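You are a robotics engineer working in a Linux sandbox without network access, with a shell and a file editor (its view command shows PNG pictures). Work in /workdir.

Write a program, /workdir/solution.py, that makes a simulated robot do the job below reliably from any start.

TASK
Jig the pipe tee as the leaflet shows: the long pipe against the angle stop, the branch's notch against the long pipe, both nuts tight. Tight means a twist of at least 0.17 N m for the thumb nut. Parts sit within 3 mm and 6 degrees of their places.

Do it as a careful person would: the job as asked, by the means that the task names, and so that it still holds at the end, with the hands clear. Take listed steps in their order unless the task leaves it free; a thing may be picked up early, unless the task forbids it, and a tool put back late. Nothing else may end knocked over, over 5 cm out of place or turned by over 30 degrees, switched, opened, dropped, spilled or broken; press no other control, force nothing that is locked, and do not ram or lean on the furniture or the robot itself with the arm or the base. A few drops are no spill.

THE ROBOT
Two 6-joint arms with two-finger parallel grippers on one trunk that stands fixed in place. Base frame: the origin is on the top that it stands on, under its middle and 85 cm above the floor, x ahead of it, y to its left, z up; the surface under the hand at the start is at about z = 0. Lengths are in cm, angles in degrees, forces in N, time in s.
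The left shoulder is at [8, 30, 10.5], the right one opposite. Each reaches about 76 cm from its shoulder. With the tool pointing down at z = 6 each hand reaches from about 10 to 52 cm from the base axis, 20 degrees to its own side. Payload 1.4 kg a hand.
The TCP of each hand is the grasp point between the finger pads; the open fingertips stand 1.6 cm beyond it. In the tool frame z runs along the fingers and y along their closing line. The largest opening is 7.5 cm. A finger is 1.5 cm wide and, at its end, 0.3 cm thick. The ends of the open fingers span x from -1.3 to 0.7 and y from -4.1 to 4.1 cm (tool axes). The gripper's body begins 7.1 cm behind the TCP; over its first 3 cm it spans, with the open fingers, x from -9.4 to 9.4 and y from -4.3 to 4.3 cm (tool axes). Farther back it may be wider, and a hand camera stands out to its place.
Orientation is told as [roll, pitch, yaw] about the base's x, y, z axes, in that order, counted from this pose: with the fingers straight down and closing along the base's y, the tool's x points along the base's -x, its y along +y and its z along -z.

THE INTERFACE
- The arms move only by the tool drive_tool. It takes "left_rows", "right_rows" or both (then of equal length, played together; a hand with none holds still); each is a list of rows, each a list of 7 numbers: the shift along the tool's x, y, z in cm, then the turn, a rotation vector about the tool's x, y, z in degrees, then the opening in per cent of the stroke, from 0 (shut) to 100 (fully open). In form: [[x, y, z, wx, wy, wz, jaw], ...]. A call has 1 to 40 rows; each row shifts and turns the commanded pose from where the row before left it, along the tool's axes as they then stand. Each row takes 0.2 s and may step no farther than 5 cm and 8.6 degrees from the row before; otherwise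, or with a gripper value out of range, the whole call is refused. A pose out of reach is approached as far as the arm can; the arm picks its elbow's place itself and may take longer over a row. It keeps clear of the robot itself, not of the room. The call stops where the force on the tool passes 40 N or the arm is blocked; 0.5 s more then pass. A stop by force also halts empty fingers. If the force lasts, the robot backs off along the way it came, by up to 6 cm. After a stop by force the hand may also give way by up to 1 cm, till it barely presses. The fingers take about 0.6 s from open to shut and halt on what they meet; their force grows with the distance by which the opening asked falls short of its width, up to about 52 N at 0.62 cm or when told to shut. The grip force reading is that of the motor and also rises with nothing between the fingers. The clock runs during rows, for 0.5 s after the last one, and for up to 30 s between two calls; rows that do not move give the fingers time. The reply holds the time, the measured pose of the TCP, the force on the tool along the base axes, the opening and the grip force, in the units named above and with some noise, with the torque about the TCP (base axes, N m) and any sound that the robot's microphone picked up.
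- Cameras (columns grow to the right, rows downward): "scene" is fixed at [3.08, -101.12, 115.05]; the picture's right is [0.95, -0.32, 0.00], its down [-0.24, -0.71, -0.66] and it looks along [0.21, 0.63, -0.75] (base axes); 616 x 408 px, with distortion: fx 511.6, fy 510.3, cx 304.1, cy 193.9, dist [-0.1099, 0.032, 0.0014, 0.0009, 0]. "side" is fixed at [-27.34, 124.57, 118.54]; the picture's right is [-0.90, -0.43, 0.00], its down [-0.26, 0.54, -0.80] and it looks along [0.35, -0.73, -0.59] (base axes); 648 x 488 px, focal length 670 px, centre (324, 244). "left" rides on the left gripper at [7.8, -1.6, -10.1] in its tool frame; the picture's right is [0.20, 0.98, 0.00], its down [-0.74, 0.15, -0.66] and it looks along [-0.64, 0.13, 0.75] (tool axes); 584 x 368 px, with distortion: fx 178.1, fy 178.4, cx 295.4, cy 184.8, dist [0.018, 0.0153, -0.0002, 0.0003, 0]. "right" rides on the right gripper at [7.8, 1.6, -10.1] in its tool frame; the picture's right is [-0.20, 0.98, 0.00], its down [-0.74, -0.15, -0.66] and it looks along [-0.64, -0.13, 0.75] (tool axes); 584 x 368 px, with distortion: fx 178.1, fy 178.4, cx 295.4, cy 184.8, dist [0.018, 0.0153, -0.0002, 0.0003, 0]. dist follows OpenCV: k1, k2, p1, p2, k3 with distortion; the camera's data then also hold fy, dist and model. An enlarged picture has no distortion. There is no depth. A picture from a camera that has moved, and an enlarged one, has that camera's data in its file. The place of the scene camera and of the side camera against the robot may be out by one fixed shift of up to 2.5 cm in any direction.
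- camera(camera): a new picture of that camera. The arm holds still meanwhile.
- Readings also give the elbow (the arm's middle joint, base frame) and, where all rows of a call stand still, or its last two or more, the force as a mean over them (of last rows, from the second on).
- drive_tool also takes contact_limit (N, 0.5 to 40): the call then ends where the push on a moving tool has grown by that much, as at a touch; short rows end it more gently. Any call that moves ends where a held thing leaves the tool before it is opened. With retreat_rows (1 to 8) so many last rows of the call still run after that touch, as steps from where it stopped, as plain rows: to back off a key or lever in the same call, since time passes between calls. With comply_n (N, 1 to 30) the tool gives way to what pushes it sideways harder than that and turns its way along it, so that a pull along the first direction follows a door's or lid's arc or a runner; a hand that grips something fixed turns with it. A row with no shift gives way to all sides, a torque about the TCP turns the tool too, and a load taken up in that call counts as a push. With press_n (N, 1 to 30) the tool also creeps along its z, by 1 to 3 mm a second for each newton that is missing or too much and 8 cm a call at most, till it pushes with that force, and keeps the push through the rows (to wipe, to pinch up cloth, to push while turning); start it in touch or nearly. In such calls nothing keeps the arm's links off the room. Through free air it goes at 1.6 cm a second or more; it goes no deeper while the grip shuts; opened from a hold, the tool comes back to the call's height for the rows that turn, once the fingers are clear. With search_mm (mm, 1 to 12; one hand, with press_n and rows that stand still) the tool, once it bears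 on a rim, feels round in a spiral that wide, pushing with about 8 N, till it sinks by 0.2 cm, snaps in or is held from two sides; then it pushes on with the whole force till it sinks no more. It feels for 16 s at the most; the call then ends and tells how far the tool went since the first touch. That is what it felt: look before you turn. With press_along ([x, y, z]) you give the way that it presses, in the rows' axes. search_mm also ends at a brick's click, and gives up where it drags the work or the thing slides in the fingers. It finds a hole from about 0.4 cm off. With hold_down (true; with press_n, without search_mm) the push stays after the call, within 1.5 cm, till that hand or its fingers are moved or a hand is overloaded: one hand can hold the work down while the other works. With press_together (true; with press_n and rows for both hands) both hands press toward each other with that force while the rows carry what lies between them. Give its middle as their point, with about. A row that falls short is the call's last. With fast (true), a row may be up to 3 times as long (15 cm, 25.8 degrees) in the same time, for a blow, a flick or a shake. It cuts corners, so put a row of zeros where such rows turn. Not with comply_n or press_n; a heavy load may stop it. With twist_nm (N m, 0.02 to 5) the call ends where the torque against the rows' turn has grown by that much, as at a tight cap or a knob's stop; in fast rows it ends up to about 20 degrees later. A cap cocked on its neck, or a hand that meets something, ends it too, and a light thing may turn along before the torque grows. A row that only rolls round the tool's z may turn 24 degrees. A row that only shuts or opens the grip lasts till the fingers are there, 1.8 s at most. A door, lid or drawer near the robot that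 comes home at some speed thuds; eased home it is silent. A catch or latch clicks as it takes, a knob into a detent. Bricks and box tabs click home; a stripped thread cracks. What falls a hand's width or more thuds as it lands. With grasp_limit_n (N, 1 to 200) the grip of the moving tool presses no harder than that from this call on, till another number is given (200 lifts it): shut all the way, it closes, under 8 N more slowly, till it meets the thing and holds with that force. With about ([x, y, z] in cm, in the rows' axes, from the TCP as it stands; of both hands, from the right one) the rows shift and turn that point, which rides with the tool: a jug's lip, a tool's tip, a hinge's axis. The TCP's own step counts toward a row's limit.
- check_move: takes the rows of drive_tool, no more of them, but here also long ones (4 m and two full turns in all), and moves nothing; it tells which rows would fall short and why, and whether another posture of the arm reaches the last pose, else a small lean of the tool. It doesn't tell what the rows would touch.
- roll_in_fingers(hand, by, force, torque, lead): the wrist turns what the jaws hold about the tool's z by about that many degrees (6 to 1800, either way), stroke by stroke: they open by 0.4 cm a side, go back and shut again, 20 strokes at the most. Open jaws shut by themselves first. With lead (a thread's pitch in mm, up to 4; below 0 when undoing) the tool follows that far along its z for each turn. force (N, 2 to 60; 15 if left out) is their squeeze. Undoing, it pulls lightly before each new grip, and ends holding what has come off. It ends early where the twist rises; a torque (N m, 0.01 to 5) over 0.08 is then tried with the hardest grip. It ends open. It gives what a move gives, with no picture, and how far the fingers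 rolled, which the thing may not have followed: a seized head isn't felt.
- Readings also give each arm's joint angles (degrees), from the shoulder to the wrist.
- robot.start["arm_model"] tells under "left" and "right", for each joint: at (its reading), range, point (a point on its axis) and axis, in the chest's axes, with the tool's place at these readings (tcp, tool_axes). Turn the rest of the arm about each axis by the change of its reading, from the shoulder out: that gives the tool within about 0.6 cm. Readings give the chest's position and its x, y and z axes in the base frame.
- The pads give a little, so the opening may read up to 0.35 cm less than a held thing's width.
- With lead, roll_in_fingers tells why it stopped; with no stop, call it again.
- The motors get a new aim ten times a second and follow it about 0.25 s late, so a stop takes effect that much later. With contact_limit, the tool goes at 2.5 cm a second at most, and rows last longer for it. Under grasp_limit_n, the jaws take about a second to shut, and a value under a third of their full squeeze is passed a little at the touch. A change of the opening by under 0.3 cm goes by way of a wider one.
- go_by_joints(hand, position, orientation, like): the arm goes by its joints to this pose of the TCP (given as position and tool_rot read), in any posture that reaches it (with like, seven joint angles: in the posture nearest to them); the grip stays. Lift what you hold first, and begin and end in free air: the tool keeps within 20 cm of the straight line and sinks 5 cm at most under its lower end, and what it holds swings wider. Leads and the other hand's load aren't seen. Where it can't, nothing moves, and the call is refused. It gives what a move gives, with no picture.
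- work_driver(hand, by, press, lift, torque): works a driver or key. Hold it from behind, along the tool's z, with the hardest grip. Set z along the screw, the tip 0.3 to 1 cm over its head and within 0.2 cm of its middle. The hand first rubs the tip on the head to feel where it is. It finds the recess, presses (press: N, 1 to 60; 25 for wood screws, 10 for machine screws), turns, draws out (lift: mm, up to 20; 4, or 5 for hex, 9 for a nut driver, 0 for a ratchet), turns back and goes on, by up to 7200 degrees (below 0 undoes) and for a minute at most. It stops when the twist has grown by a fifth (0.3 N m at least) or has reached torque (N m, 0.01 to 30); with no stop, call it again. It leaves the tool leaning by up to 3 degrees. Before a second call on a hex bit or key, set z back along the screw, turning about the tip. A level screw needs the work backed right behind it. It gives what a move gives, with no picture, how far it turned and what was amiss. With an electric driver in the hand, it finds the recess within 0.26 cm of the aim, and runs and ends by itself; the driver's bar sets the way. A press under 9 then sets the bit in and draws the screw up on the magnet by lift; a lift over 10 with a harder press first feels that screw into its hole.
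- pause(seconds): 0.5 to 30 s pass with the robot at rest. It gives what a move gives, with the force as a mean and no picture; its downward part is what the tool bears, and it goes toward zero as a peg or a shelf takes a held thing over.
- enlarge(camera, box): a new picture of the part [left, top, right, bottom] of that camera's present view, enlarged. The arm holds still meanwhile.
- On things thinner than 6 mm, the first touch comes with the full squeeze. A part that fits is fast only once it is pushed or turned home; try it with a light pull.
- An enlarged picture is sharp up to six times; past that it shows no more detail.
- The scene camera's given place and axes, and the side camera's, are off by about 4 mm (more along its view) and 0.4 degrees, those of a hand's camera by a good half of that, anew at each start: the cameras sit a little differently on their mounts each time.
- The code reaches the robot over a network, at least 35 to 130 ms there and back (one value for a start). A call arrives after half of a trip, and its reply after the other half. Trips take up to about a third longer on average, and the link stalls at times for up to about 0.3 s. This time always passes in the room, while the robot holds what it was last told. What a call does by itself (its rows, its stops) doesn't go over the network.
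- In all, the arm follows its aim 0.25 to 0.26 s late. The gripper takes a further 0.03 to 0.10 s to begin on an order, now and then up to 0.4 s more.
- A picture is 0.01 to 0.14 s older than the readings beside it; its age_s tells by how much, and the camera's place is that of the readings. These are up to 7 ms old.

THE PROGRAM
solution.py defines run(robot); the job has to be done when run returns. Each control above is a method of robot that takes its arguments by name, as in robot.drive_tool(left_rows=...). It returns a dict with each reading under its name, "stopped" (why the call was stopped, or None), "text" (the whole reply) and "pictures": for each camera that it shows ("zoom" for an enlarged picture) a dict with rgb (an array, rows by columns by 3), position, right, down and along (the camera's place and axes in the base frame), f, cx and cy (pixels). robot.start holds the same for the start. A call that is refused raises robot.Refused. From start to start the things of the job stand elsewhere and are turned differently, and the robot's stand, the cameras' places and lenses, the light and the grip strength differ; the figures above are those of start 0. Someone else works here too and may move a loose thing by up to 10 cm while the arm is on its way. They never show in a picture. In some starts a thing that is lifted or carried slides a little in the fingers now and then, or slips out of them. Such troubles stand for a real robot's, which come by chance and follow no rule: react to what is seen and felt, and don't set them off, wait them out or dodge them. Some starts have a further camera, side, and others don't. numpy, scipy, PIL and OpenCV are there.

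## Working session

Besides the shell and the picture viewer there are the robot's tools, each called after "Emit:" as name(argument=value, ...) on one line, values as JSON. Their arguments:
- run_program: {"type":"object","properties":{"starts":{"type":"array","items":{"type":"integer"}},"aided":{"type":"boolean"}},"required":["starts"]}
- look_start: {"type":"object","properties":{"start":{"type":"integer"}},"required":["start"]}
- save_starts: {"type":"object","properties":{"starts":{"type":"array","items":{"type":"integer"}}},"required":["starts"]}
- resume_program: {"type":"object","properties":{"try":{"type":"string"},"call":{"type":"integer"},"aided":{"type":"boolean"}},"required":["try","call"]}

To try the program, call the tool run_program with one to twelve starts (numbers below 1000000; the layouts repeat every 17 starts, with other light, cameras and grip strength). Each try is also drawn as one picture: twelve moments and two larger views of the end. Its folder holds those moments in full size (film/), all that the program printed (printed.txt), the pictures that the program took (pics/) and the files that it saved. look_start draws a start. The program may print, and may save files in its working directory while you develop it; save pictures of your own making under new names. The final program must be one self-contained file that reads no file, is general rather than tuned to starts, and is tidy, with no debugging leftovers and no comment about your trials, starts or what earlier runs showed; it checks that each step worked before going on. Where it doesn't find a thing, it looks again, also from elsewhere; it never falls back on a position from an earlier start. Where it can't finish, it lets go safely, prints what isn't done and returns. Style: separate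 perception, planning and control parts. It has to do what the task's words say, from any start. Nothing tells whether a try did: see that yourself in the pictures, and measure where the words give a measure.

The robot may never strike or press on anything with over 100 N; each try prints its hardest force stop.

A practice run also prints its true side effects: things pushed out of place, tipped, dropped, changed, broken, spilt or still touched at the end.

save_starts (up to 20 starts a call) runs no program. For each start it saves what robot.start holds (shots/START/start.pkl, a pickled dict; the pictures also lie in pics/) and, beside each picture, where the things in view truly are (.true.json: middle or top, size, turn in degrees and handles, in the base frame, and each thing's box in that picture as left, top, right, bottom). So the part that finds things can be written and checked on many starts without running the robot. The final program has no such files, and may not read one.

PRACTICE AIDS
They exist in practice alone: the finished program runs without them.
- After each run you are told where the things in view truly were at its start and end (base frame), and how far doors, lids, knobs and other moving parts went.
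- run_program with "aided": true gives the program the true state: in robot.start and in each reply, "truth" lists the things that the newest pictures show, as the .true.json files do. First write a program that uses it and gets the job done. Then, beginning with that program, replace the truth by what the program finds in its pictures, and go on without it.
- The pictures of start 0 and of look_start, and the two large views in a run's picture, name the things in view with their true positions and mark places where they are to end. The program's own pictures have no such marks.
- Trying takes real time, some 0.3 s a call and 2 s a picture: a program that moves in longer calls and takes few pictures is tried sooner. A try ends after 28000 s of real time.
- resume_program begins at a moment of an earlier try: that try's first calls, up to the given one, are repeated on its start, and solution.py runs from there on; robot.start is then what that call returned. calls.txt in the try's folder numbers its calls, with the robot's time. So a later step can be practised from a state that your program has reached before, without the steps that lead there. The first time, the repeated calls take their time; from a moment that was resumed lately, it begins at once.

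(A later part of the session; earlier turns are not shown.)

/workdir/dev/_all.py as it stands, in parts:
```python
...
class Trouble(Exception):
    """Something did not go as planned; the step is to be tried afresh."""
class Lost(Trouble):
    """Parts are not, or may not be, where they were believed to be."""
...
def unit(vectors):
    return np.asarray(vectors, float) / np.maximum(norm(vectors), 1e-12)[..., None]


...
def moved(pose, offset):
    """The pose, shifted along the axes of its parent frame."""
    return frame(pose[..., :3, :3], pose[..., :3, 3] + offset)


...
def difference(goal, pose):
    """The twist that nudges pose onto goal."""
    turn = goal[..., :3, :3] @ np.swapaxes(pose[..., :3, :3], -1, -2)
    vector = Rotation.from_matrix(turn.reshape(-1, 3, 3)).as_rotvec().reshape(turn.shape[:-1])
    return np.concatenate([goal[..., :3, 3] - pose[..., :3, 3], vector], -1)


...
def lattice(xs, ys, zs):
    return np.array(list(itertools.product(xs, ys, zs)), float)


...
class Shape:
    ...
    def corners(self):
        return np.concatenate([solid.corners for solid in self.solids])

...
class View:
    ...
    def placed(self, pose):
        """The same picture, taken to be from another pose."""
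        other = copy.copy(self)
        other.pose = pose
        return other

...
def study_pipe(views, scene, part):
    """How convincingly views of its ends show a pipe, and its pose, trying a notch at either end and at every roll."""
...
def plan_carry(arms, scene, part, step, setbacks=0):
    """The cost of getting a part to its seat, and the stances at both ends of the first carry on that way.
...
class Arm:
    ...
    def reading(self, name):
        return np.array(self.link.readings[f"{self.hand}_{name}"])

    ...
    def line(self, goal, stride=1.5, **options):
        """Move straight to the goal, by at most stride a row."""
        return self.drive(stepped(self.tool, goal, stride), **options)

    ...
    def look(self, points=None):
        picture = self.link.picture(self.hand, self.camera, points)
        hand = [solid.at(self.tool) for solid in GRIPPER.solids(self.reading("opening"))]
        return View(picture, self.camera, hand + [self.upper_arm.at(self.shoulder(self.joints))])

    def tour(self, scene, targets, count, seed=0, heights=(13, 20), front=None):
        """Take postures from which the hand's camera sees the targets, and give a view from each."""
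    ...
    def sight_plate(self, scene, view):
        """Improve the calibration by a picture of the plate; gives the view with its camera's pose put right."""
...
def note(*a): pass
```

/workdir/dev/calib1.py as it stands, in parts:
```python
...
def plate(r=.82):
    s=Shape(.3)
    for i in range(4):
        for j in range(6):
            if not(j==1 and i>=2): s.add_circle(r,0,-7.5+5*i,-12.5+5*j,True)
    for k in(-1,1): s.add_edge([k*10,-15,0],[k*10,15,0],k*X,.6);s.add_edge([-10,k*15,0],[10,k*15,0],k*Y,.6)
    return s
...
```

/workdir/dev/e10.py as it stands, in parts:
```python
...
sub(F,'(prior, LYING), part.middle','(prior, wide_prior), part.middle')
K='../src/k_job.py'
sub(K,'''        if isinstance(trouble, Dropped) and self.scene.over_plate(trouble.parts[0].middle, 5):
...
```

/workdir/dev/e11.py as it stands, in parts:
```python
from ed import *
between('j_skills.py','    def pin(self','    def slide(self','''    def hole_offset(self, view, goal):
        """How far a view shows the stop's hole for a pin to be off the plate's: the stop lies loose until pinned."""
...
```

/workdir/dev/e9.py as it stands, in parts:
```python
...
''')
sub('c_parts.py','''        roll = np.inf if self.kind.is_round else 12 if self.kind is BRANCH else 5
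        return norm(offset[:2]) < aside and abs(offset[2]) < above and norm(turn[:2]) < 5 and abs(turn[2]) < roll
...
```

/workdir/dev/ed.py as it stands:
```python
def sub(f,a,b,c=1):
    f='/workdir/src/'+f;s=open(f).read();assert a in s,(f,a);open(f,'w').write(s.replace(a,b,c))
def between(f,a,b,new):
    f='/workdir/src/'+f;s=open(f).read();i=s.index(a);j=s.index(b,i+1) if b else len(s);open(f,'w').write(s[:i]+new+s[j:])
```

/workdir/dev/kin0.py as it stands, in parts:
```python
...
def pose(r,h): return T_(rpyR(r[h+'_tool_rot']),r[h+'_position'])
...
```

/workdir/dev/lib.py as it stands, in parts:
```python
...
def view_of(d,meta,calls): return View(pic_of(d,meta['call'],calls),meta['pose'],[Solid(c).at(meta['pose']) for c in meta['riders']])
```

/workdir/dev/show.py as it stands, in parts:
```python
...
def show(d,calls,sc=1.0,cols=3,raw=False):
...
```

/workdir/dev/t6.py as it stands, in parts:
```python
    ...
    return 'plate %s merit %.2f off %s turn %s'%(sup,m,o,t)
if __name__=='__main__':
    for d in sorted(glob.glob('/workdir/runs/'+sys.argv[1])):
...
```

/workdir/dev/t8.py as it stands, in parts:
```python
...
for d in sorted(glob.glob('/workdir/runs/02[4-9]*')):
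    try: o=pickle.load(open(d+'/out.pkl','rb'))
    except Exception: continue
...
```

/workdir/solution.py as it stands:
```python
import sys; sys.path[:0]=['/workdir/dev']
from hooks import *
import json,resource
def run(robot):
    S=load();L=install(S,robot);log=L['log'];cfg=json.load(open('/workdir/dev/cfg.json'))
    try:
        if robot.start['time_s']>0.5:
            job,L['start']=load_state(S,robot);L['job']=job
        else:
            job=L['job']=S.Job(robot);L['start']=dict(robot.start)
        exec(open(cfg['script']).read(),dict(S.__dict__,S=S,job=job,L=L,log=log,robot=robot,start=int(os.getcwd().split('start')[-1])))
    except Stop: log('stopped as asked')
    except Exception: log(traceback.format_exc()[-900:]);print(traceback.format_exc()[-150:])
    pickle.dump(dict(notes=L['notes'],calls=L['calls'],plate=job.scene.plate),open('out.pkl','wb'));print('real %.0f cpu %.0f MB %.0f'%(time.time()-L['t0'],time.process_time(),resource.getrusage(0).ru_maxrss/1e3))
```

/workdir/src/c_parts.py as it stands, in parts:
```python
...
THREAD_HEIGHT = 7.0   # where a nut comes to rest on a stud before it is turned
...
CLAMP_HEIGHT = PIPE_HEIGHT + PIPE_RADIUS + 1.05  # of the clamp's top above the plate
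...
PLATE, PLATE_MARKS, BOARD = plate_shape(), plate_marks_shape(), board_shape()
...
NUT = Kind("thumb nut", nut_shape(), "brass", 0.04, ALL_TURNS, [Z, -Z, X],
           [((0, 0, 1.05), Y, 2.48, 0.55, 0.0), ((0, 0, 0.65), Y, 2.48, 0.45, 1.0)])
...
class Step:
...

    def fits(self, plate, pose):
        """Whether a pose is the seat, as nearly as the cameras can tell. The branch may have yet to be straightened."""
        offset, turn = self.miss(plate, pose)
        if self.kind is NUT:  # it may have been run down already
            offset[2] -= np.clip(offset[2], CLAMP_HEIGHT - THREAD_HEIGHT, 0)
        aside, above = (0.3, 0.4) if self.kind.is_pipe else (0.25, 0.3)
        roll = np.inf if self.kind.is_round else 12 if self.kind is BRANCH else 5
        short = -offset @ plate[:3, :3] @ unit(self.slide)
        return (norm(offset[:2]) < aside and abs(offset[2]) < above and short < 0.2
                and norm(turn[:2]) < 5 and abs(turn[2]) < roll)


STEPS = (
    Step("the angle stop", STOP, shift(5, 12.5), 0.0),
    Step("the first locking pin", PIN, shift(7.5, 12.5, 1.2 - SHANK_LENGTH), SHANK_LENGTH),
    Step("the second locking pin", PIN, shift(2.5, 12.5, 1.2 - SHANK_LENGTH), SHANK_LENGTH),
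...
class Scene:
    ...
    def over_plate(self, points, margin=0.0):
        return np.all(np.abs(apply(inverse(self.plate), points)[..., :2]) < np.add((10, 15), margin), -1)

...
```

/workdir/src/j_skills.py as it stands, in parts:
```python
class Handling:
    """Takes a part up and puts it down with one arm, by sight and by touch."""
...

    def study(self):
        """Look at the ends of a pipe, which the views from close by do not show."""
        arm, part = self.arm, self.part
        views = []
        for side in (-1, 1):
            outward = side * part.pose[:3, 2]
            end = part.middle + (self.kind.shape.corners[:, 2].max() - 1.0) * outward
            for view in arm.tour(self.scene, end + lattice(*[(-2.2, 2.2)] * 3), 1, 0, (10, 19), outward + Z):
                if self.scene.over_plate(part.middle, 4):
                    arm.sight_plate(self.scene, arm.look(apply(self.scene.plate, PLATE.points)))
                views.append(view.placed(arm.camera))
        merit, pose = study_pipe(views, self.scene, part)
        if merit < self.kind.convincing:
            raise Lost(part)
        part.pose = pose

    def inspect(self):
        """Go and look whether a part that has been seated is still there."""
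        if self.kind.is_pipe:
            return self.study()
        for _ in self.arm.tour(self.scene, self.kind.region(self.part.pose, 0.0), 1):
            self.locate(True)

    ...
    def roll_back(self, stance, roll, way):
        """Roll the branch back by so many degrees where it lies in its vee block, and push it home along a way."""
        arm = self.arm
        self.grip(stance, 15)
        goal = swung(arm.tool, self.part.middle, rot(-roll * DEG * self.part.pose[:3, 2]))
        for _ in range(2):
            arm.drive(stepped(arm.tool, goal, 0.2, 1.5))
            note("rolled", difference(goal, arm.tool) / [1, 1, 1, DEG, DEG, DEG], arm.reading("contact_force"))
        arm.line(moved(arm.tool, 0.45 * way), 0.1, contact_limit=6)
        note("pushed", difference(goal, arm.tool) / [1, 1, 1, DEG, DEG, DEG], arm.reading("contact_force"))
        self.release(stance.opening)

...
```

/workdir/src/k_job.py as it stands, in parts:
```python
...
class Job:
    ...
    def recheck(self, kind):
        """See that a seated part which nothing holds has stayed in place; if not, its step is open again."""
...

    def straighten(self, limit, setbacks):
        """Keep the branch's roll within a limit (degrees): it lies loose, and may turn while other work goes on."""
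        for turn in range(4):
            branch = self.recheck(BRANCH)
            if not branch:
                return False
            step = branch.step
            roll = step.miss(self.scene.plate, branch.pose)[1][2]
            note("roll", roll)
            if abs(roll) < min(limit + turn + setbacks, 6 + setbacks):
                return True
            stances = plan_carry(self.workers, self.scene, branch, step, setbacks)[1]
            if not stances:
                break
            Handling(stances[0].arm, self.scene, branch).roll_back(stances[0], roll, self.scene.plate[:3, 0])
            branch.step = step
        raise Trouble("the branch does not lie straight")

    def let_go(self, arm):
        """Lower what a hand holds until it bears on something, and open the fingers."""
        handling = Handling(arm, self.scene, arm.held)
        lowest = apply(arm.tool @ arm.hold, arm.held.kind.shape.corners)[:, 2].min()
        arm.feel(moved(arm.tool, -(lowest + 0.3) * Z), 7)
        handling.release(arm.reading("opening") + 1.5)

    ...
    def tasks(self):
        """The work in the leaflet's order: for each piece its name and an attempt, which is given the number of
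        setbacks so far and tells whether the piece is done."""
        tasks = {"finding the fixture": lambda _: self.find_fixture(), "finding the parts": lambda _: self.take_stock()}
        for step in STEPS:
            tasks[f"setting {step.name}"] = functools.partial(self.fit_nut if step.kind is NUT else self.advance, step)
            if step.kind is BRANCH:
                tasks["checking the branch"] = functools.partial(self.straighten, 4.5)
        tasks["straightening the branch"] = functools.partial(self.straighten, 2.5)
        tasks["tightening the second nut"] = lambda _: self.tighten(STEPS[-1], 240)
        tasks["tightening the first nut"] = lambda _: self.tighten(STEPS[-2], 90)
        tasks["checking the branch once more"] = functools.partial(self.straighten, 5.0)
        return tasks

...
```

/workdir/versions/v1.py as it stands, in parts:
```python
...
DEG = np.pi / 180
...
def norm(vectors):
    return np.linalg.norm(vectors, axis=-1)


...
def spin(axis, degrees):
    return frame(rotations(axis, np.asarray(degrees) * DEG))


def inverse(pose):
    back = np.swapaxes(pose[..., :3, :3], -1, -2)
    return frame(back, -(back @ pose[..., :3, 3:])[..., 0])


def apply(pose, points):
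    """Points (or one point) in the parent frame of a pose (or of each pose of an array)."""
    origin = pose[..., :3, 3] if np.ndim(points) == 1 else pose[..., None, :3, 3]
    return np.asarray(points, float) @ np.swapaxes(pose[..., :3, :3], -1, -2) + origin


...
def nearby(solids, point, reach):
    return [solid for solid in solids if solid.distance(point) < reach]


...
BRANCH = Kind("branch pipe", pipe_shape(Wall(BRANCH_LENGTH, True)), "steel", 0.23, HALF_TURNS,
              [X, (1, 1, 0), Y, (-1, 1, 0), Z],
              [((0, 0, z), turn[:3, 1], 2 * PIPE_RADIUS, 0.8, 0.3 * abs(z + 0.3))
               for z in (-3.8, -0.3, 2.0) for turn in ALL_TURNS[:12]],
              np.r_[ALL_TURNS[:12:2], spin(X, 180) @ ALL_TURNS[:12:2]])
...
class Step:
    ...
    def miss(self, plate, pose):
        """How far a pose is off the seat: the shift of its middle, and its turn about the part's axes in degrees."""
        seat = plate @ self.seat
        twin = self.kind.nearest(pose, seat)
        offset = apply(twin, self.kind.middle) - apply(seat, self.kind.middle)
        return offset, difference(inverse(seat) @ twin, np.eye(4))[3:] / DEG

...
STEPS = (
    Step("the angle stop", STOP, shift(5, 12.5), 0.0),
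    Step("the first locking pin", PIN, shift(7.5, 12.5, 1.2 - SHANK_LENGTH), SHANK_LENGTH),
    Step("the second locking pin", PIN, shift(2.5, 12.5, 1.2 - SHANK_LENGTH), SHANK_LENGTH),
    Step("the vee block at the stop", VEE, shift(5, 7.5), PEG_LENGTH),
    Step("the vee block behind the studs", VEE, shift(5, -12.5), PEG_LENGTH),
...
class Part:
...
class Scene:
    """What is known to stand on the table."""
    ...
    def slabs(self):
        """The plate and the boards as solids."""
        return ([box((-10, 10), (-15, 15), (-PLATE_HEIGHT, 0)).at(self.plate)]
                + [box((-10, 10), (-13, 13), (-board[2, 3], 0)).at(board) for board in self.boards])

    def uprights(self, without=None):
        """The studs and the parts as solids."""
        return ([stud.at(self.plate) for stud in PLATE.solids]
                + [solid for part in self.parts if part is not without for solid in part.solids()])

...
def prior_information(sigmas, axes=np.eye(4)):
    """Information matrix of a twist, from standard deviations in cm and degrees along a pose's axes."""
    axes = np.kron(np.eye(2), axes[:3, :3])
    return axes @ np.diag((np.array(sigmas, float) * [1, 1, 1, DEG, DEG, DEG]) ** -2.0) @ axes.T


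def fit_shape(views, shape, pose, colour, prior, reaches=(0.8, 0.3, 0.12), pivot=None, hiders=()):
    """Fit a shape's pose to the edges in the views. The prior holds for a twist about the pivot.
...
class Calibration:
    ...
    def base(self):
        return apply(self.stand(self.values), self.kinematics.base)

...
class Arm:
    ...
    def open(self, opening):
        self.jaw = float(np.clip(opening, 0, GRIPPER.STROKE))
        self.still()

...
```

Emit:
run_program(starts=[120,121,119,129,124], aided=true)

```text
start 120: the program ran to its end; ended at 916 s after 545 calls; force stops 0; side effects: none; picture: runs/035_start120/film.png
truly, at the start (base frame, cm): vee block middle [39.6, 47.2, 3.0], turned -79.0 degrees; vee block middle [33.7, 46.0, 3.0], turned -79.0 degrees; vee block middle [27.8, 44.9, 3.0], turned -79.0 degrees; angle stop middle [21.8, 45.2, 4.4], turned 104.0 degrees; locking pin middle [19.3, 24.2, 2.8], turned -166.0 degrees; locking pin middle [36.4, 24.0, 2.8], turned 154.0 degrees; long pipe middle [28.2, -19.9, 3.3], turned -78.0 degrees; notched branch pipe middle [36.0, -28.0, 3.3], turned -78.0 degrees; bridge clamp middle [31.4, -36.1, 1.0], turned 8.0 degrees; thumb nut middle [31.6, 36.9, 2.9], turned -150.0 degrees; thumb nut middle [23.9, 33.4, 2.9], turned -79.0 degrees; emergency stop knob middle [9.0, 68.4, 8.2], slid to 0.0 (shut 0.0, open 0.7); pipe board middle [29.3, -24.9, 1.2], turned -78.0 degrees; gas nozzle middle [51.3, -47.8, 2.7], turned -30.0 degrees; tooling board middle [32.1, 41.1, 1.1], turned -79.0 degrees; steel test strip middle [28.0, -49.0, 0.3], turned -87.0 degrees
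truly, at the end (base frame, cm): vee block middle [30.0, 6.0, 3.9], turned 90.0 degrees; vee block middle [37.5, -6.5, 3.9], turned 180.0 degrees; vee block middle [37.5, 13.5, 3.9], turned 180.0 degrees; angle stop middle [21.8, 45.2, 4.4], turned 104.0 degrees; locking pin middle [19.3, 24.2, 2.8], turned -166.0 degrees; locking pin middle [36.4, 24.0, 2.8], turned 154.0 degrees; long pipe middle [37.5, 2.8, 6.6], turned 0.0 degrees; notched branch pipe middle [30.5, 6.0, 6.6], turned -90.0 degrees; bridge clamp middle [31.4, -36.1, 1.0], turned 8.0 degrees; thumb nut middle [31.6, 36.9, 2.9], turned -150.0 degrees; thumb nut middle [23.9, 33.4, 2.9], turned -79.0 degrees; hollow metal block middle [59.2, -5.9, 5.6], turned -90.0 degrees; knurled fixture pin middle [55.0, 5.0, 0.9], turned -19.0 degrees; fixture plate middle [32.5, 6.0, 5.3], turned -90.0 degrees; flat fixture stop middle [55.0, 7.8, 0.6], turned -90.0 degrees; knurled fixture pin middle [55.0, 10.0, 0.9], turned -90.0 degrees
truly, parts that move: emergency stop knob slides from 0 (shut) to 7 (open) mm: 0 at the start, 0 to 0 on the way, 0 at the end; axis far button slides from 0 (shut) to 4 (open) mm: -0 at the start, -0 to -0 on the way, -0 at the end; axis carriage slides from 0 (shut) to 1300 (open) mm: 0 at the start, 0 to 0 on the way, 0 at the end
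While setting the long pipe: the long pipe does not sit right.
While setting the long pipe: the long pipe does not sit right.
While setting the long pipe: the long pipe does not sit right.
While setting the long pipe: the long pipe does not sit right.
While setting the long pipe: the long pipe does not sit right.
While setting the long pipe: the long pipe does not sit right.
real 1224 cpu 111 MB 387

start 121: the program ran to its end; ended at 948 s after 530 calls; force stops 0; side effects: none; picture: runs/035_start121/film.png
truly, at the start (base frame, cm): vee block middle [39.6, 34.2, 3.0], turned -90.0 degrees; vee block middle [33.6, 34.2, 3.0], turned -90.0 degrees; vee block middle [27.6, 34.3, 3.0], turned -90.0 degrees; angle stop middle [21.2, 34.3, 4.4], turned -90.0 degrees; locking pin middle [35.3, 40.7, 2.8], turned 10.0 degrees; locking pin middle [24.0, 42.8, 2.8], turned 177.0 degrees; long pipe middle [27.2, -25.0, 3.3], turned -80.0 degrees; notched branch pipe middle [34.6, -33.4, 3.3], turned -80.0 degrees; bridge clamp middle [32.3, -41.5, 1.8], turned -39.0 degrees; thumb nut middle [36.9, 25.7, 2.9], turned 166.0 degrees; thumb nut middle [20.2, 21.1, 2.9], turned -73.0 degrees; tooling board middle [31.1, 29.7, 1.1], turned -90.0 degrees; pipe board middle [28.1, -30.0, 1.2], turned -80.0 degrees; gas nozzle middle [51.3, -52.8, 2.7], turned -30.0 degrees; hollow metal block middle [59.2, -10.9, 5.6], turned -90.0 degrees; steel test strip middle [28.0, -54.0, 0.3], turned -87.0 degrees
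truly, at the end (base frame, cm): vee block middle [30.0, 1.0, 3.9], turned 90.0 degrees; vee block middle [37.5, 8.5, 3.9], turned 0.0 degrees; vee block middle [37.5, -11.5, 3.9], turned -180.0 degrees; angle stop middle [21.2, 34.3, 4.4], turned -90.0 degrees; locking pin middle [35.3, 40.7, 2.8], turned 10.0 degrees; locking pin middle [24.0, 42.8, 2.8], turned 177.0 degrees; long pipe middle [37.5, -1.9, 6.6], turned 0.0 degrees; notched branch pipe middle [30.5, 1.0, 6.6], turned -90.0 degrees; bridge clamp middle [32.3, -41.4, 1.8], turned -39.0 degrees; thumb nut middle [36.9, 25.7, 2.9], turned 166.0 degrees; thumb nut middle [20.2, 21.1, 2.9], turned -73.0 degrees; fixture plate middle [32.5, 1.0, 5.3], turned -90.0 degrees; knurled fixture pin middle [55.0, 0.0, 0.9], turned -19.0 degrees; flat fixture stop middle [55.0, 2.8, 0.6], turned -90.0 degrees; knurled fixture pin middle [55.0, 5.0, 0.9], turned -90.0 degrees; hollow metal block middle [59.2, -10.9, 5.6], turned -90.0 degrees
truly, parts that move: emergency stop knob slides from 0 (shut) to 7 (open) mm: 0 at the start, 0 to 0 on the way, 0 at the end; axis far button slides from 0 (shut) to 4 (open) mm: -0 at the start, -0 to -0 on the way, -0 at the end; axis home button slides from 0 (shut) to 4 (open) mm: -0 at the start, -0 to -0 on the way, -0 at the end
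While setting the long pipe: the long pipe does not sit right.
While setting the long pipe: the long pipe does not sit right.
While setting the long pipe: the long pipe does not sit right.
While setting the long pipe: the long pipe has slipped out of the fingers.
While setting the branch: the fingers did not close on the branch pipe as they should.
real 1232 cpu 129 MB 431

start 119: the program ran to its end; ended at 683 s after 411 calls; force stops 0; side effects: none; picture: runs/035_start119/film.png
truly, at the start (base frame, cm): vee block middle [41.0, 26.0, 3.0], turned -90.0 degrees; vee block middle [41.5, 33.7, 2.1], turned -176.0 degrees; vee block middle [29.0, 26.0, 3.0], turned -90.0 degrees; angle stop middle [22.6, 26.0, 4.4], turned -90.0 degrees; locking pin middle [38.7, 9.2, 2.8], turned -23.0 degrees; locking pin middle [19.1, 8.2, 2.8], turned -180.0 degrees; long pipe middle [33.4, -38.0, 3.3], turned -98.0 degrees; notched branch pipe middle [37.9, -48.2, 3.3], turned -98.0 degrees; bridge clamp middle [19.9, -47.8, 2.6], turned -66.0 degrees; thumb nut middle [26.1, 18.5, 2.9], turned -171.0 degrees; thumb nut middle [21.3, 18.8, 2.9], turned -147.0 degrees; tooling board middle [32.5, 21.5, 1.1], turned -90.0 degrees; pipe board middle [32.7, -43.0, 1.2], turned -98.0 degrees; hollow metal block middle [59.2, -20.9, 5.6], turned -90.0 degrees; fixture plate middle [32.5, -9.0, 5.3], turned -90.0 degrees; steel base plate middle [59.4, -20.8, 0.4], turned -90.0 degrees
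truly, at the end (base frame, cm): vee block middle [37.5, -21.5, 3.9], turned 0.0 degrees; vee block middle [30.0, -9.0, 3.9], turned 90.0 degrees; vee block middle [37.5, -1.5, 3.9], turned -180.0 degrees; angle stop middle [22.6, 26.0, 4.4], turned -90.0 degrees; locking pin middle [38.7, 9.2, 2.8], turned -23.0 degrees; locking pin middle [19.1, 8.2, 2.8], turned -180.0 degrees; long pipe middle [37.5, -11.8, 6.6], turned 0.0 degrees; notched branch pipe middle [30.6, -9.0, 6.6], turned -90.0 degrees; bridge clamp middle [19.9, -47.8, 2.6], turned -66.0 degrees; thumb nut middle [26.1, 18.5, 2.9], turned -171.0 degrees; thumb nut middle [21.3, 18.8, 2.9], turned -147.0 degrees; knurled fixture pin middle [55.0, -5.0, 0.9], turned -90.0 degrees; fixture plate middle [32.5, -9.0, 5.3], turned -90.0 degrees; flat fixture stop middle [55.0, -7.2, 0.6], turned -90.0 degrees; knurled fixture pin middle [55.0, -10.0, 0.9], turned -19.0 degrees; axis far button middle [3.5, 61.2, 6.0], slid to -0.0 (shut 0.0, open 0.4)
truly, parts that move: axis carriage slides from 0 (shut) to 1300 (open) mm: 0 at the start, 0 to 0 on the way, 0 at the end; emergency stop knob slides from 0 (shut) to 7 (open) mm: 0 at the start, 0 to 0 on the way, 0 at the end; axis far button slides from 0 (shut) to 4 (open) mm: -0 at the start, -0 to -0 on the way, -0 at the end; axis home button slides from 0 (shut) to 4 (open) mm: -0 at the start, -0 to -0 on the way, -0 at the end
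While setting the vee block behind the studs: the vee block has slipped out of the fingers.
real 925 cpu 105 MB 438

start 129: the program ran to its end; ended at 621 s after 373 calls; force stops 0; side effects: none; picture: runs/035_start129/film.png
truly, at the start (base frame, cm): vee block middle [38.9, 73.0, 3.0], turned -72.0 degrees; vee block middle [33.2, 71.2, 3.0], turned -72.0 degrees; vee block middle [27.5, 69.3, 3.0], turned -72.0 degrees; angle stop middle [21.4, 67.4, 4.4], turned -72.0 degrees; locking pin middle [30.6, 54.0, 2.8], turned 118.0 degrees; locking pin middle [38.7, 48.8, 2.8], turned -178.0 degrees; long pipe middle [23.9, 5.8, 3.3], turned -79.0 degrees; notched branch pipe middle [31.5, -2.4, 3.3], turned -79.0 degrees; bridge clamp middle [18.6, -10.0, 1.8], turned 101.0 degrees; thumb nut middle [34.4, 64.2, 2.9], turned -43.0 degrees; thumb nut middle [25.0, 57.5, 2.9], turned -72.0 degrees; gas nozzle middle [51.3, -22.8, 2.7], turned -30.0 degrees; steel test strip middle [28.0, -24.0, 0.3], turned -87.0 degrees; steel test strip middle [27.5, -40.0, 0.3], turned -95.0 degrees; welding torch middle [54.9, -43.3, 2.7], turned -30.0 degrees; torch trigger middle [43.9, -53.5, 5.3], slid to -0.0 (shut 0.0, open 0.3)
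truly, at the end (base frame, cm): vee block middle [30.0, 31.0, 3.9], turned 89.0 degrees; vee block middle [37.5, 18.5, 3.9], turned 180.0 degrees; vee block middle [37.5, 38.5, 3.9], turned 180.0 degrees; angle stop middle [21.4, 67.4, 4.4], turned -72.0 degrees; locking pin middle [30.6, 54.0, 2.8], turned 118.0 degrees; locking pin middle [38.7, 48.8, 2.8], turned -178.0 degrees; long pipe middle [37.5, 28.3, 6.6], turned 0.0 degrees; notched branch pipe middle [30.6, 31.0, 6.6], turned -91.0 degrees; bridge clamp middle [18.6, -10.1, 1.8], turned 101.0 degrees; thumb nut middle [34.4, 64.2, 2.9], turned -43.0 degrees; thumb nut middle [25.0, 57.5, 2.9], turned -72.0 degrees; fixture plate middle [32.5, 31.0, 5.3], turned -90.0 degrees; knurled fixture pin middle [55.0, 35.0, 0.9], turned -90.0 degrees; flat fixture stop middle [55.0, 32.8, 0.6], turned -90.0 degrees; knurled fixture pin middle [55.0, 30.0, 0.9], turned -19.0 degrees; knurled fixture pin middle [65.0, 35.0, 0.9], turned -53.0 degrees
truly, parts that move: torch trigger slides from 0 (shut) to 3 (open) mm: -0 at the start, -0 to -0 on the way, -0 at the end; emergency stop knob slides from 0 (shut) to 7 (open) mm: 0 at the start, 0 to 0 on the way, 0 at the end; axis far button slides from 0 (shut) to 4 (open) mm: -0 at the start, -0 to -0 on the way, -0 at the end; axis carriage slides from 0 (shut) to 1300 (open) mm: 0 at the start, 0 to 0 on the way, 0 at the end
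real 840 cpu 89 MB 371

start 124: the program ran to its end; ended at 670 s after 381 calls; force stops 0; side effects: none; picture: runs/035_start124/film.png
truly, at the start (base frame, cm): vee block middle [38.3, 55.7, 3.0], turned -86.0 degrees; vee block middle [32.4, 63.8, 2.1], turned 4.0 degrees; vee block middle [26.3, 54.9, 3.0], turned -86.0 degrees; angle stop middle [19.9, 54.4, 4.4], turned -86.0 degrees; locking pin middle [21.8, 61.1, 2.8], turned -178.0 degrees; locking pin middle [19.3, 34.2, 2.8], turned 65.0 degrees; long pipe middle [33.8, -3.1, 3.3], turned -93.0 degrees; notched branch pipe middle [39.3, -12.9, 3.3], turned -93.0 degrees; bridge clamp middle [19.9, -9.1, 1.8], turned -144.0 degrees; thumb nut middle [26.1, 47.2, 2.9], turned 73.0 degrees; thumb nut middle [19.9, 44.5, 2.9], turned -169.0 degrees; gas nozzle middle [51.3, -32.8, 2.7], turned -30.0 degrees; steel test strip middle [28.0, -34.0, 0.3], turned -87.0 degrees; emergency stop knob middle [9.0, 83.4, 8.2], slid to 0.0 (shut 0.0, open 0.7); pipe board middle [33.6, -8.2, 1.2], turned -93.0 degrees; steel test strip middle [27.5, -50.0, 0.3], turned -95.0 degrees
truly, at the end (base frame, cm): vee block middle [37.5, 8.5, 3.9], turned -180.0 degrees; vee block middle [30.0, 21.0, 3.9], turned -89.0 degrees; vee block middle [37.5, 28.5, 3.9], turned -180.0 degrees; angle stop middle [19.9, 54.4, 4.4], turned -86.0 degrees; locking pin middle [21.8, 61.1, 2.8], turned -178.0 degrees; locking pin middle [19.3, 34.2, 2.8], turned 65.0 degrees; long pipe middle [37.5, 18.4, 6.6], turned 0.0 degrees; notched branch pipe middle [30.6, 21.0, 6.6], turned -89.0 degrees; bridge clamp middle [19.9, -9.1, 1.8], turned -144.0 degrees; thumb nut middle [26.1, 47.2, 2.9],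 turned 73.0 degrees; thumb nut middle [19.9, 44.5, 2.9], turned -169.0 degrees; knurled fixture pin middle [55.0, 20.0, 0.9], turned -19.0 degrees; hollow metal block middle [59.2, 9.1, 5.6], turned -90.0 degrees; fixture plate middle [32.5, 21.0, 5.3], turned -90.0 degrees; flat fixture stop middle [55.0, 22.8, 0.6], turned -90.0 degrees; knurled fixture pin middle [55.0, 25.0, 0.9], turned -90.0 degrees
truly, parts that move: emergency stop knob slides from 0 (shut) to 7 (open) mm: 0 at the start, 0 to 0 on the way, 0 at the end; axis far button slides from 0 (shut) to 4 (open) mm: -0 at the start, -0 to -0 on the way, -0 at the end; torch trigger slides from 0 (shut) to 3 (open) mm: -0 at the start, -0 to -0 on the way, -0 at the end
While setting the branch: the branch pipe has slipped out of the fingers.
real 922 cpu 96 MB 381
```

```bash
cd /workdir && cp versions/v1.py solution.py && cat > dev/t9.py <<'EOF'
from lib import *
from multiprocessing import Pool
cv2.setNumThreads(1)
def load(d):
    o=pickle.load(open(d+'/out.pkl','rb'));out={}
    for n in o['notes']:
        if n[0]=='roll':
            out.setdefault(n[2][0],[]).append((n[2][1],view_of(d,n[1],o['calls']),n[3]))
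    return out
def scene_of(plate):
    sc=Scene(plate)
    for st in STEPS[3:8]:
        sc.parts.append(Part(st.kind,plate@st.seat))
    return sc,sc.parts[-1]
def angles(v,plate):
    e=apply(inverse(plate),v.eye)-[3.06,0,3.6];return np.round(np.arctan2(e[:2],e[2])/DEG).astype(int),norm(e)
def job(a):
    d,state=a;items=load(d)[state];plate=items[0][2];sc,br=scene_of(plate)
    hid=nearby(sc.slabs()+sc.uprights(br),br.middle,22);views=[v for _,v,_ in items]
    f=fit_shape(views,BRANCH.shape,br.pose,'steel',prior_information((0.2,0.2,0.2,0.7,0.7,6),br.pose),(0.5,0.3,0.2,0.1),hiders=hid)
    off,turn=STEPS[7].miss(plate,f.pose);base=f.pose@spin(Z,-turn[2]);rolls=np.arange(-20,21)
    prior=prior_information((0.2,0.2,0.2,0.7,0.7,0.01),base)
    txt='%s %d joint off %s roll %.1f:'%(d[-3:],state,off,turn[2]);cur=[]
    for v in views[1:]:
        s=[fit_shape([v],BRANCH.shape,base@spin(Z,r),'steel',prior,(0.4,0.2,0.1),hiders=hid).support for r in rolls]
        cur.append(s);txt+=' %s%+d'%(angles(v,plate)[0],rolls[np.argmax(ndimage.gaussian_filter1d(s,1.0))])
    txt+=' | all %+d'%rolls[np.argmax(ndimage.gaussian_filter1d(np.sum(cur,0),1.0))]
    print(txt.replace('[ ','[').replace('  ',' '),flush=True)
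    return (d,state),dict(base=base,curves=np.array(cur),angles=[angles(v,plate) for v in views[1:]])
if __name__=='__main__':
    jobs=[(d,s) for d in sorted(glob.glob('/workdir/runs/035*')) for s in range(3)]
    pickle.dump(dict(Pool(2).map(job,jobs,1)),open('/workdir/dev/rolls.pkl','wb'))
EOF
time OMP_NUM_THREADS=1 OPENBLAS_NUM_THREADS=1 timeout 500 python dev/t9.py
```

```text
119 0 joint off [0.  -0.03 0.06] roll -0.5: [-25 -1]-3 [-10 -26]-2 [-8 1]-1 [-9 24]+18 [8 27]+0 [8 -3]-1 [15 -31]-2 [20 -22]-1 [21 4]-1 [8 16]+0 [32 -3]-1 | all -1
119 1 joint off [-0.09 -0.02 0.06] roll -8.3: [-25 -2]-11 [-10 -27]-9 [-8 1]-10 [-9 24]-8 [8 28]-8 [9 -4]-8 [15 -31]-10 [20 -22]+18 [21 4]-8 [9 16]-7 [32 -2]-9 | all -9
119 2 joint off [-0.11 -0.  0.04] roll 5.6: [-25 -2]+6 [-10 -26]+5 [-9 2]+5 [-9 24]+7 [8 27]+7 [9 -4]+6 [15 -31]+5 [20 -22]+5 [21 4]+6 [8 16]+7 [32 -2]+5 | all +6
120 0 joint off [-0.14 0.04 0.07] roll -14.4: [-23 -2]-16 [-11 -28]-14 [-9 2]-12 [-15 29]-14 [11 33]-11 [4 2]-13 [ 6 -34]-14 [-2 -28]-14 [21 3]-13 [22 23]-12 [29 9]-12 | all -13
120 1 joint off [-0.23 0.03 0.02] roll -18.8: [-23 -3]-20 [-11 -29]-20 [-9 2]-20 [-11 21]-20 [11 33]-17 [4 2]-20 [ 6 -34]-20 [-2 -28]-20 [21 3]-20 [22 23]-20 [29 9]-20 | all -20
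120 2 joint off [-0.15 -0.01 0.02] roll -5.4: [-23 -2]-6 [-11 -29]-7 [-9 2]-6 [-11 21]-5 [10 33]-2 [3 2]-6 [ 6 -35]-6 [-3 -27]-6 [21 3]-5 [22 23]-5 [30 9]-5 | all -5
121 0 joint off [-0.23 0.04 0.03] roll 10.7: [-27 -2]+11 [-11 -28]+10 [-7 1]+11 [-14 25]+20 [13 35]+13 [-4 0]+10 [-12 -30]+10 [ 0 -17]+10 [21 -8]+11 [21 21]+12 [18 10]+11 | all +11
121 1 joint off [-0.19 0.04 0.05] roll 3.5: [-27 -1]+3 [-10 -30]+4 [-6 2]+3 [-14 25]+16 [12 34]+6 [-4 0]+3 [-11 -30]+3 [-1 -17]+2 [22 -7]+3 [20 20]+4 [18 10]+4 | all +3
121 2 joint off [-0.18 0.03 0.03] roll 17.3: [-26 -1]+17 [-8 -27]+16 [-6 1]+19 [-14 25]+18 [13 34]+20 [-3 0]+19 [-11 -30]+18 [-1 -17]+17 [22 -7]+16 [21 20]+18 [18 9]+19 | all +18
124 0 joint off [-0.08 -0.  0.02] roll 2.3: [-25  1]-6 [-11 -28]-17 [-11  2]+5 [-11 23]+2 [6 31]+7 [8 -1]+2 [14 -33]-20 [19 -29]+2 [20 8]+3 [24 29]+2 [21 7]+3 | all +2
124 1 joint off [-0.08 0.  0.03] roll -5.8: [-25  2]-18 [-11 -29]-20 [-11  1]-6 [-12 23]-5 [6 31]+17 [8 -1]-5 [14 -33]-8 [18 -28]-8 [21 8]-5 [23 29]-4 [21 7]-5 | all -5
124 2 joint off [-0.08 -0.  0.02] roll 6.9: [-25  1]+8 [-11 -28]-20 [-11  2]+8 [-11 22]+6 [6 31]+7 [7 -1]+7 [14 -34]-17 [19 -28]+7 [21 8]+7 [24 29]+8 [21 7]+8 | all +7
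129 0 joint off [-0.03 -0.02 0.04] roll -4.1: [-25  0]+7 [-9 -26]-5 [-8 4]-4 [-15 23]-3 [15 34]-3 [6 -1]-4 [17 -24]-5 [17 -25]-5 [18 4]-4 [11 24]-3 [28 0]-3 | all -4
129 1 joint off [-0.12 0.01 0.08] roll -11.5: [-25  0]-13 [-9 -26]-12 [-8 3]-12 [-15 23]-10 [15 34]-10 [6 -1]-11 [18 -25]-12 [17 -25]-13 [18 5]-11 [11 24]-9 [28 0]-11 | all -11
129 2 joint off [-0.07 0.01 0.05] roll 3.4: [-25  0]+5 [-9 -26]+2 [-8 4]+7 [-15 23]+5 [15 34]+8 [6 -2]+3 [17 -24]+3 [17 -25]+3 [18 5]+3 [12 23]+5 [28 1]+3 | all +4
real	0m53.619s
user	1m42.256s
sys	0m0.696s
```

```bash
cd /workdir && for s in 119 120 121 124 129; do echo == $s; grep "rolled\|pushed\|at grasp\|slide\|study branch\|TRUTH\|width" runs/035_start$s/log.txt | tail -22 | grep -v "at grasp\|width" | sed 's/np.float64//g; s/  */ /g; s/\[ /[/g; s/\[[0-9]* \([0-9]*s\) [0-9]*r\]/\1/' | sed "s/TRUTH.*branch pipe', 'centre': \(\[[^]]*\]\).*/TRUE \1/" | cut -c1-120; done
python - <<'EOF'
import pickle,itertools,numpy as np
from scipy import ndimage
D=pickle.load(open('/workdir/dev/rolls.pkl','rb'));rolls=np.arange(-20,21)
am=lambda c:rolls[np.argmax(ndimage.gaussian_filter1d(c,1.0))]
for k in (1,2,3):
  for name,est in (('sum',lambda C:am(C.sum(0))),('med',lambda C:np.median([am(c) for c in C]))):
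    e=np.array([est(v['curves'][list(c)])-am(v['curves'].sum(0)) for v in D.values() for c in itertools.combinations(range(1,11),k)])
    print(k,name,'>2: %.3f >3: %.3f >5: %.3f'%tuple((abs(e)>t).mean() for t in(2,3,5)),'rms in %.2f'%e[abs(e)<=5].std())
for c in ((5,7,9),(5,8),(2,8),(7,9),(8,4,6),(2,7,9),(8,1,3)):
    print(c,[int(am(v['curves'][list(c)].sum(0))-am(v['curves'].sum(0))) for v in D.values()])
EOF
```

```text
== 119
442s study branch pipe sup 0.61 n 276 [38.94 -48.21 3.1 ] axis [0.99 -0.11 -0.01] x [0.01 0.04 1. ] [0.61 0.61 0.61 0.51
476s slide 1.48 -0.10 False [-2.8 -1.2 -3.3]
477s slide -0.10 -0.15 False [-4.1 0.5 -1.3]
488s study branch pipe sup 0.63 n 223 [31.34 -9.35 6.59] axis [1. 0.02 -0. ] x [0. 0.02 1. ] [0.63 0.63 0.62 0.61 0.61 0
542s TRUE [30.7, -9.0, 6.6]
560s rolled [0.04 0.05 0.01 -0.53 -0.09 -0.08] [0. 0.5 1.1]
561s rolled [0.02 0.06 0.01 0.18 -0.5 0.15] [-1.5 -1.9 1.2]
562s pushed [-0.11 0.11 -0.01 0.57 -0.9 0.47] [-2.7 -1.9 0.3]
613s TRUE [30.6, -9.0, 6.6]
630s rolled [-0.08 0.04 -0.01 0.15 -0.56 0.27] [0.6 1.2 0.9]
631s rolled [0.06 0.01 0. -0.33 0.25 0.04] [1.4 0.6 0.1]
633s pushed [-0.14 0.09 -0.03 -0.05 -0.15 0.06] [-1.5 -0.9 -0.3]
683s TRUE [30.6, -9.0, 6.6]
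== 120
654s study branch pipe sup 0.73 n 240 [37.66 -28.94 3.27] axis [0.97 0.22 0. ] x [-0.01 0.05 1. ] [0.73 0.73 0.72 0.6 0.
686s slide 1.48 0.05 False [-3.6 -1.6 -2.9]
687s slide 0.05 -0.13 False [-5.2 -1.9 -2.6]
688s slide -0.13 -0.18 False [-6.3 -1. -1.5]
700s study branch pipe sup 0.67 n 242 [31.61 4.93 6.59] axis [1. 0.01 -0. ] x [0. 0.23 0.97] [0.67 0.67 0.67 0.65 0.63 0
761s TRUE [30.6, 6.0, 6.6]
780s rolled [0.04 -0.03 0.02 -0.4 -0.12 -0.28] [0.3 -1.9 1.8]
780s rolled [0.06 -0.02 0.02 -0.3 -0.02 -0.17] [0.2 -1.3 1.7]
782s pushed [-0.03 -0.05 0.03 -0.15 -0.63 0. ] [-3.3 1.9 -0.2]
837s TRUE [30.5, 6.0, 6.6]
858s rolled [0.06 -0.04 0.01 0.45 0.01 0.14] [-0.1 0.9 1.2]
859s rolled [0.03 -0.05 -0.01 -0.25 -0.2 -0.07] [0.4 0.2 0.9]
861s pushed [-0.2 -0.11 -0.07 -0.52 -0.62 -0.29] [-1.9 0.9 -0.1]
916s TRUE [30.5, 6.0, 6.6]
== 121
645s study branch pipe sup 0.67 n 335 [34.36 -35.67 3.38] axis [0.99 0.14 0. ] x [-0.01 0.03 1. ] [0.67 0.67 0.67 0.67 0
672s study branch pipe sup 0.68 n 307 [34.33 -35.81 3.51] axis [0.99 0.13 0. ] x [-0. 0.06 -1. ] [0.68 0.67 0.67 0.56 0.
714s slide 1.36 -0.04 False [-3.4 -1.6 -0.8]
715s slide -0.04 -0.11 False [-4.4 -1.7 -0.1]
727s study branch pipe sup 0.69 n 260 [30.66 -1.05 6.59] axis [1. -0.01 -0.01] x [0. -0.2 0.98] [0.69 0.69 0.69 0.68 0.6
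797s TRUE [30.5, 1.0, 6.6]
818s rolled [-0.04 -0.04 0.03 -0.18 -0.01 -0.21] [2.2 -1. 2.9]
819s rolled [0.05 0. 0.04 -0.18 -0.01 -0.11] [0.7 -1. 2. ]
821s pushed [-0.18 -0.05 -0.01 -0.18 -0.44 -0.13] [-1.7 2.2 -1.4]
875s TRUE [30.5, 1.0, 6.6]
892s rolled [0.08 0.01 0.01 0.72 -0.67 0.01] [-1.4 1. 0.6]
892s rolled [0.08 0.02 -0. -0.07 -0.04 0.08] [-1.9 2.5 -0.3]
894s pushed [-0.09 -0.1 -0.01 -0.46 -0.33 -0.23] [-3.6 1.4 0.9]
948s TRUE [30.5, 1.0, 6.6]
== 124
456s slide 1.22 0.90 True [1.4 0.4 -2.4]
457s slide 0.90 0.74 True [1.5 -0.2 -1.7]
458s slide 0.74 0.84 True [0.6 0.1 -1.5]
460s slide 0.84 0.34 True [0.9 1.9 2.2]
461s slide 0.34 0.33 True [1.3 -0.1 -0.2]
463s slide 0.33 0.29 True [1.3 0. 0.5]
475s study branch pipe sup 0.67 n 260 [30.32 22.7 6.62] axis [1. -0.01 0. ] x [-0. -0.03 1. ] [0.67 0.66 0.66 0.66 0.64 
528s TRUE [30.6, 21.0, 6.6]
545s rolled [-0.02 0.02 -0.03 -0.23 -0.22 -0.07] [0.3 -1.5 0.3]
546s rolled [0.01 0.03 -0.02 -0.02 -0.03 -0.07] [0.6 0.7 0.5]
547s pushed [-0.08 0.01 -0.04 0.25 -0.42 -0.07] [-2.4 -0.5 -0.3]
599s TRUE [30.6, 21.0, 6.6]
615s rolled [0.02 -0.05 -0.01 0.23 -0.23 0.26] [-0.1 0.8 -1.7]
616s rolled [0.04 -0.01 0. -0.15 -0.03 0.16] [1. 1.5 0.6]
618s pushed [-0.11 -0.11 -0.03 -0.36 -0.62 -0.23] [-3. 0.1 -1. ]
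670s TRUE [30.6, 21.0, 6.6]
== 129
374s study branch pipe sup 0.59 n 297 [30.71 -0.37 3.22] axis [0.98 0.19 -0.01] x [0.01 0.04 1. ] [0.59 0.59 0.59 0.49 0
410s slide 1.37 0.36 False [-3.6 -0.3 -3.7]
411s slide 0.36 -0.07 False [-4.8 0. -1.8]
412s slide -0.07 -0.12 False [-5.5 -0.5 -1.2]
424s study branch pipe sup 0.66 n 224 [30.38 33.04 6.63] axis [1. -0.01 -0. ] x [0. 0.07 1. ] [0.66 0.65 0.64 0.64 0.63 
478s TRUE [30.6, 31.0, 6.6]
494s rolled [0.07 -0.07 0.02 -0.38 0.03 -0.33] [-0.8 -1.3 2.9]
494s rolled [0.05 -0.04 0.02 -0.02 -0.07 0.06] [-0.9 -0.7 3.4]
496s pushed [0. 0. -0. -0.04 -0.67 0.16] [-2.1 0.2 -0.6]
547s TRUE [30.6, 31.0, 6.6]
567s rolled [-0.04 0.08 0.03 0.16 0.13 0.34] [0. 0.5 0.5]
568s rolled [-0. 0.04 0. -0.04 -0.06 0.24] [-1.1 0.5 -1.3]
569s pushed [-0.1 -0.01 0.03 -0.15 -0.66 0.05] [-1.2 -0.3 0.3]
620s TRUE [30.6, 31.0, 6.6]
1 sum >2: 0.127 >3: 0.080 >5: 0.067 rms in 1.23
1 med >2: 0.127 >3: 0.080 >5: 0.067 rms in 1.23
2 sum >2: 0.024 >3: 0.018 >5: 0.015 rms in 0.84
2 med >2: 0.145 >3: 0.132 >5: 0.116 rms in 0.99
3 sum >2: 0.008 >3: 0.004 >5: 0.004 rms in 0.72
3 med >2: 0.034 >3: 0.009 >5: 0.009 rms in 0.86
(5, 7, 9) [0, 1, 0, 0, 0, -1, 0, 0, 0, 0, 0, 0, 0, 0, 0]
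(5, 8) [0, 1, 0, 0, 0, -1, 0, 0, -1, 0, 0, 0, 0, 0, -1]
(2, 8) [0, 0, 0, 1, 0, -1, 0, 0, -1, 1, 0, 1, 0, 0, 1]
(7, 9) [0, 1, 0, 1, 0, 0, 0, 0, -1, 0, 0, 1, 0, 1, 0]
(8, 4, 6) [0, 0, 0, 1, 1, 0, 0, 1, -1, 1, -2, 0, 0, 0, 0]
(2, 7, 9) [0, 0, 0, 1, 0, -1, 0, 0, 0, 1, -1, 1, 0, 0, 1]
(8, 1, 3) [0, 0, 0, 0, 0, -1, -1, 0, -2, 0, 0, 0, 0, 0, 0]
```

```bash
cd /workdir/dev && cat > e12.py <<'EOF'
from ed import *
between('j_skills.py','    def study(self)','    def inspect(self)','''    def study(self):
        """Look at the ends of a pipe, which the views from close by do not show. Steel on steel shows badly, so on the
        plate the branch's notch is looked at from several sides."""
        arm, part = self.arm, self.part
        on_plate, views = self.scene.over_plate(part.middle, 4), []
        for side in (-1, 1):
            outward = side * part.pose[:3, 2]
            end = part.middle + (self.kind.shape.corners[:, 2].max() - 1.0) * outward
            count, lean = (3, 0.25) if on_plate and self.kind is BRANCH and side > 0 else (1, 1.0)
            for view in arm.tour(self.scene, end + lattice(*[(-2.2, 2.2)] * 3), count, 0, (10, 19), lean * outward + Z):
                if on_plate:
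                    arm.sight_plate(self.scene, arm.look(apply(self.scene.plate, PLATE.points)))
                views.append(view.placed(arm.camera))
        merit, pose = study_pipe(views, self.scene, part)
        if merit < self.kind.convincing:
            raise Lost(part)
        part.pose = pose

''')
sub('j_skills.py','''        arm.line(moved(arm.tool, 0.45 * way), 0.1, contact_limit=6)
        note("pushed", difference(goal, arm.tool) / [1, 1, 1, DEG, DEG, DEG], arm.reading("contact_force"))
''','''        for _ in range(3):  # the soft joints take up most of each push
            arm.line(moved(arm.tool, 0.4 * way), 0.15, contact_limit=6)
            note("pushed", difference(goal, arm.tool) / [1, 1, 1, DEG, DEG, DEG], arm.reading("contact_force"))
''')
between('c_parts.py','    def fits(self','\n\nSTEPS = (','''    def shortfall(self, plate, pose):
        """How far a pose has yet to be slid."""
        return -self.miss(plate, pose)[0] @ plate[:3, :3] @ unit(self.slide)

    def fits(self, plate, pose):
        """Whether a pose is the seat, as nearly as the cameras can tell. The branch may have yet to be straightened."""
        offset, turn = self.miss(plate, pose)
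        if self.kind is NUT:  # it may have been run down already
            offset[2] -= np.clip(offset[2], CLAMP_HEIGHT - THREAD_HEIGHT, 0)
        aside, above = (0.35, 0.4) if self.kind is BRANCH else (0.3, 0.4) if self.kind.is_pipe else (0.25, 0.3)
        roll = np.inf if self.kind.is_round else 20 if self.kind is BRANCH else 5
        return (norm(offset[:2]) < aside and abs(offset[2]) < above and norm(turn[:2]) < 5 and abs(turn[2]) < roll
                and (self.kind is BRANCH or self.shortfall(plate, pose) < 0.2))
''')
between('k_job.py','    def straighten(self','    def let_go(self','''    def straighten(self, setbacks):
        """Keep the branch's notch squarely on the long pipe: it lies loose, and may turn while other work goes on."""
        for turn in range(4):
            branch = self.recheck(BRANCH)
            if not branch:
                return False
            step, plate, slack = branch.step, self.scene.plate, min(1 + (turn + setbacks) / 4, 2)
            roll, short = step.miss(plate, branch.pose)[1][2], step.shortfall(plate, branch.pose)
            note("roll", "%.1f short %.2f" % (roll, short))
            if abs(roll) < 2.8 * slack and short < 0.11 * slack:
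                return True
            stances = plan_carry(self.workers, self.scene, branch, step, setbacks)[1]
            if not stances:
                break
            Handling(stances[0].arm, self.scene, branch).roll_back(stances[0], roll, plate[:3, 0])
            branch.step = step
        raise Trouble("the branch does not lie straight")

''')
sub('k_job.py','''            if step.kind is BRANCH:
                tasks["checking the branch"] = functools.partial(self.straighten, 4.5)
        tasks["straightening the branch"] = functools.partial(self.straighten, 2.5)
''','''            if step.kind in (BRANCH, NUT):
                tasks[f"checking the joint after setting {step.name}"] = self.straighten
''')
sub('k_job.py','''tasks["checking the branch once more"] = functools.partial(self.straighten, 5.0)''','''tasks["checking the joint at the end"] = self.straighten''')
EOF
python e12.py && cd .. && python dev/build.py && cat dev/off.py | head -40; ls runs/035_start120/*.pkl
```

```text
2847 lines
"""load a saved state offline"""
import sys,glob,os,time
sys.path[:0]=['/workdir/dev']
os.makedirs('/tmp/off',exist_ok=True);os.chdir('/tmp/off')
from hooks import *
S=load();globals().update({k:v for k,v in S.__dict__.items() if not k.startswith('__')})
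def state(run,t=None):
    fs=sorted(glob.glob(f'/workdir/runs/{run}/state_*.pkl'),key=lambda f:float(f.split('_')[-1][:-4]))
    f=fs[-1] if t is None else min(fs,key=lambda f:abs(float(f.split('_')[-1][:-4])-t))
    T=float(f.split('_')[-1][:-4]);d=pickle.load(open(f'/workdir/runs/{run}/out.pkl','rb'))
    class R: start=[c[2] for c in d['calls'] if abs(c[2].get('time_s',-9)-T)<0.006][-1]
    return load_state(S,R,f)[0]
runs/035_start120/out.pkl
runs/035_start120/state_133.60.pkl
runs/035_start120/state_18.40.pkl
runs/035_start120/state_193.10.pkl
runs/035_start120/state_231.40.pkl
runs/035_start120/state_269.60.pkl
runs/035_start120/state_636.20.pkl
runs/035_start120/state_699.50.pkl
```

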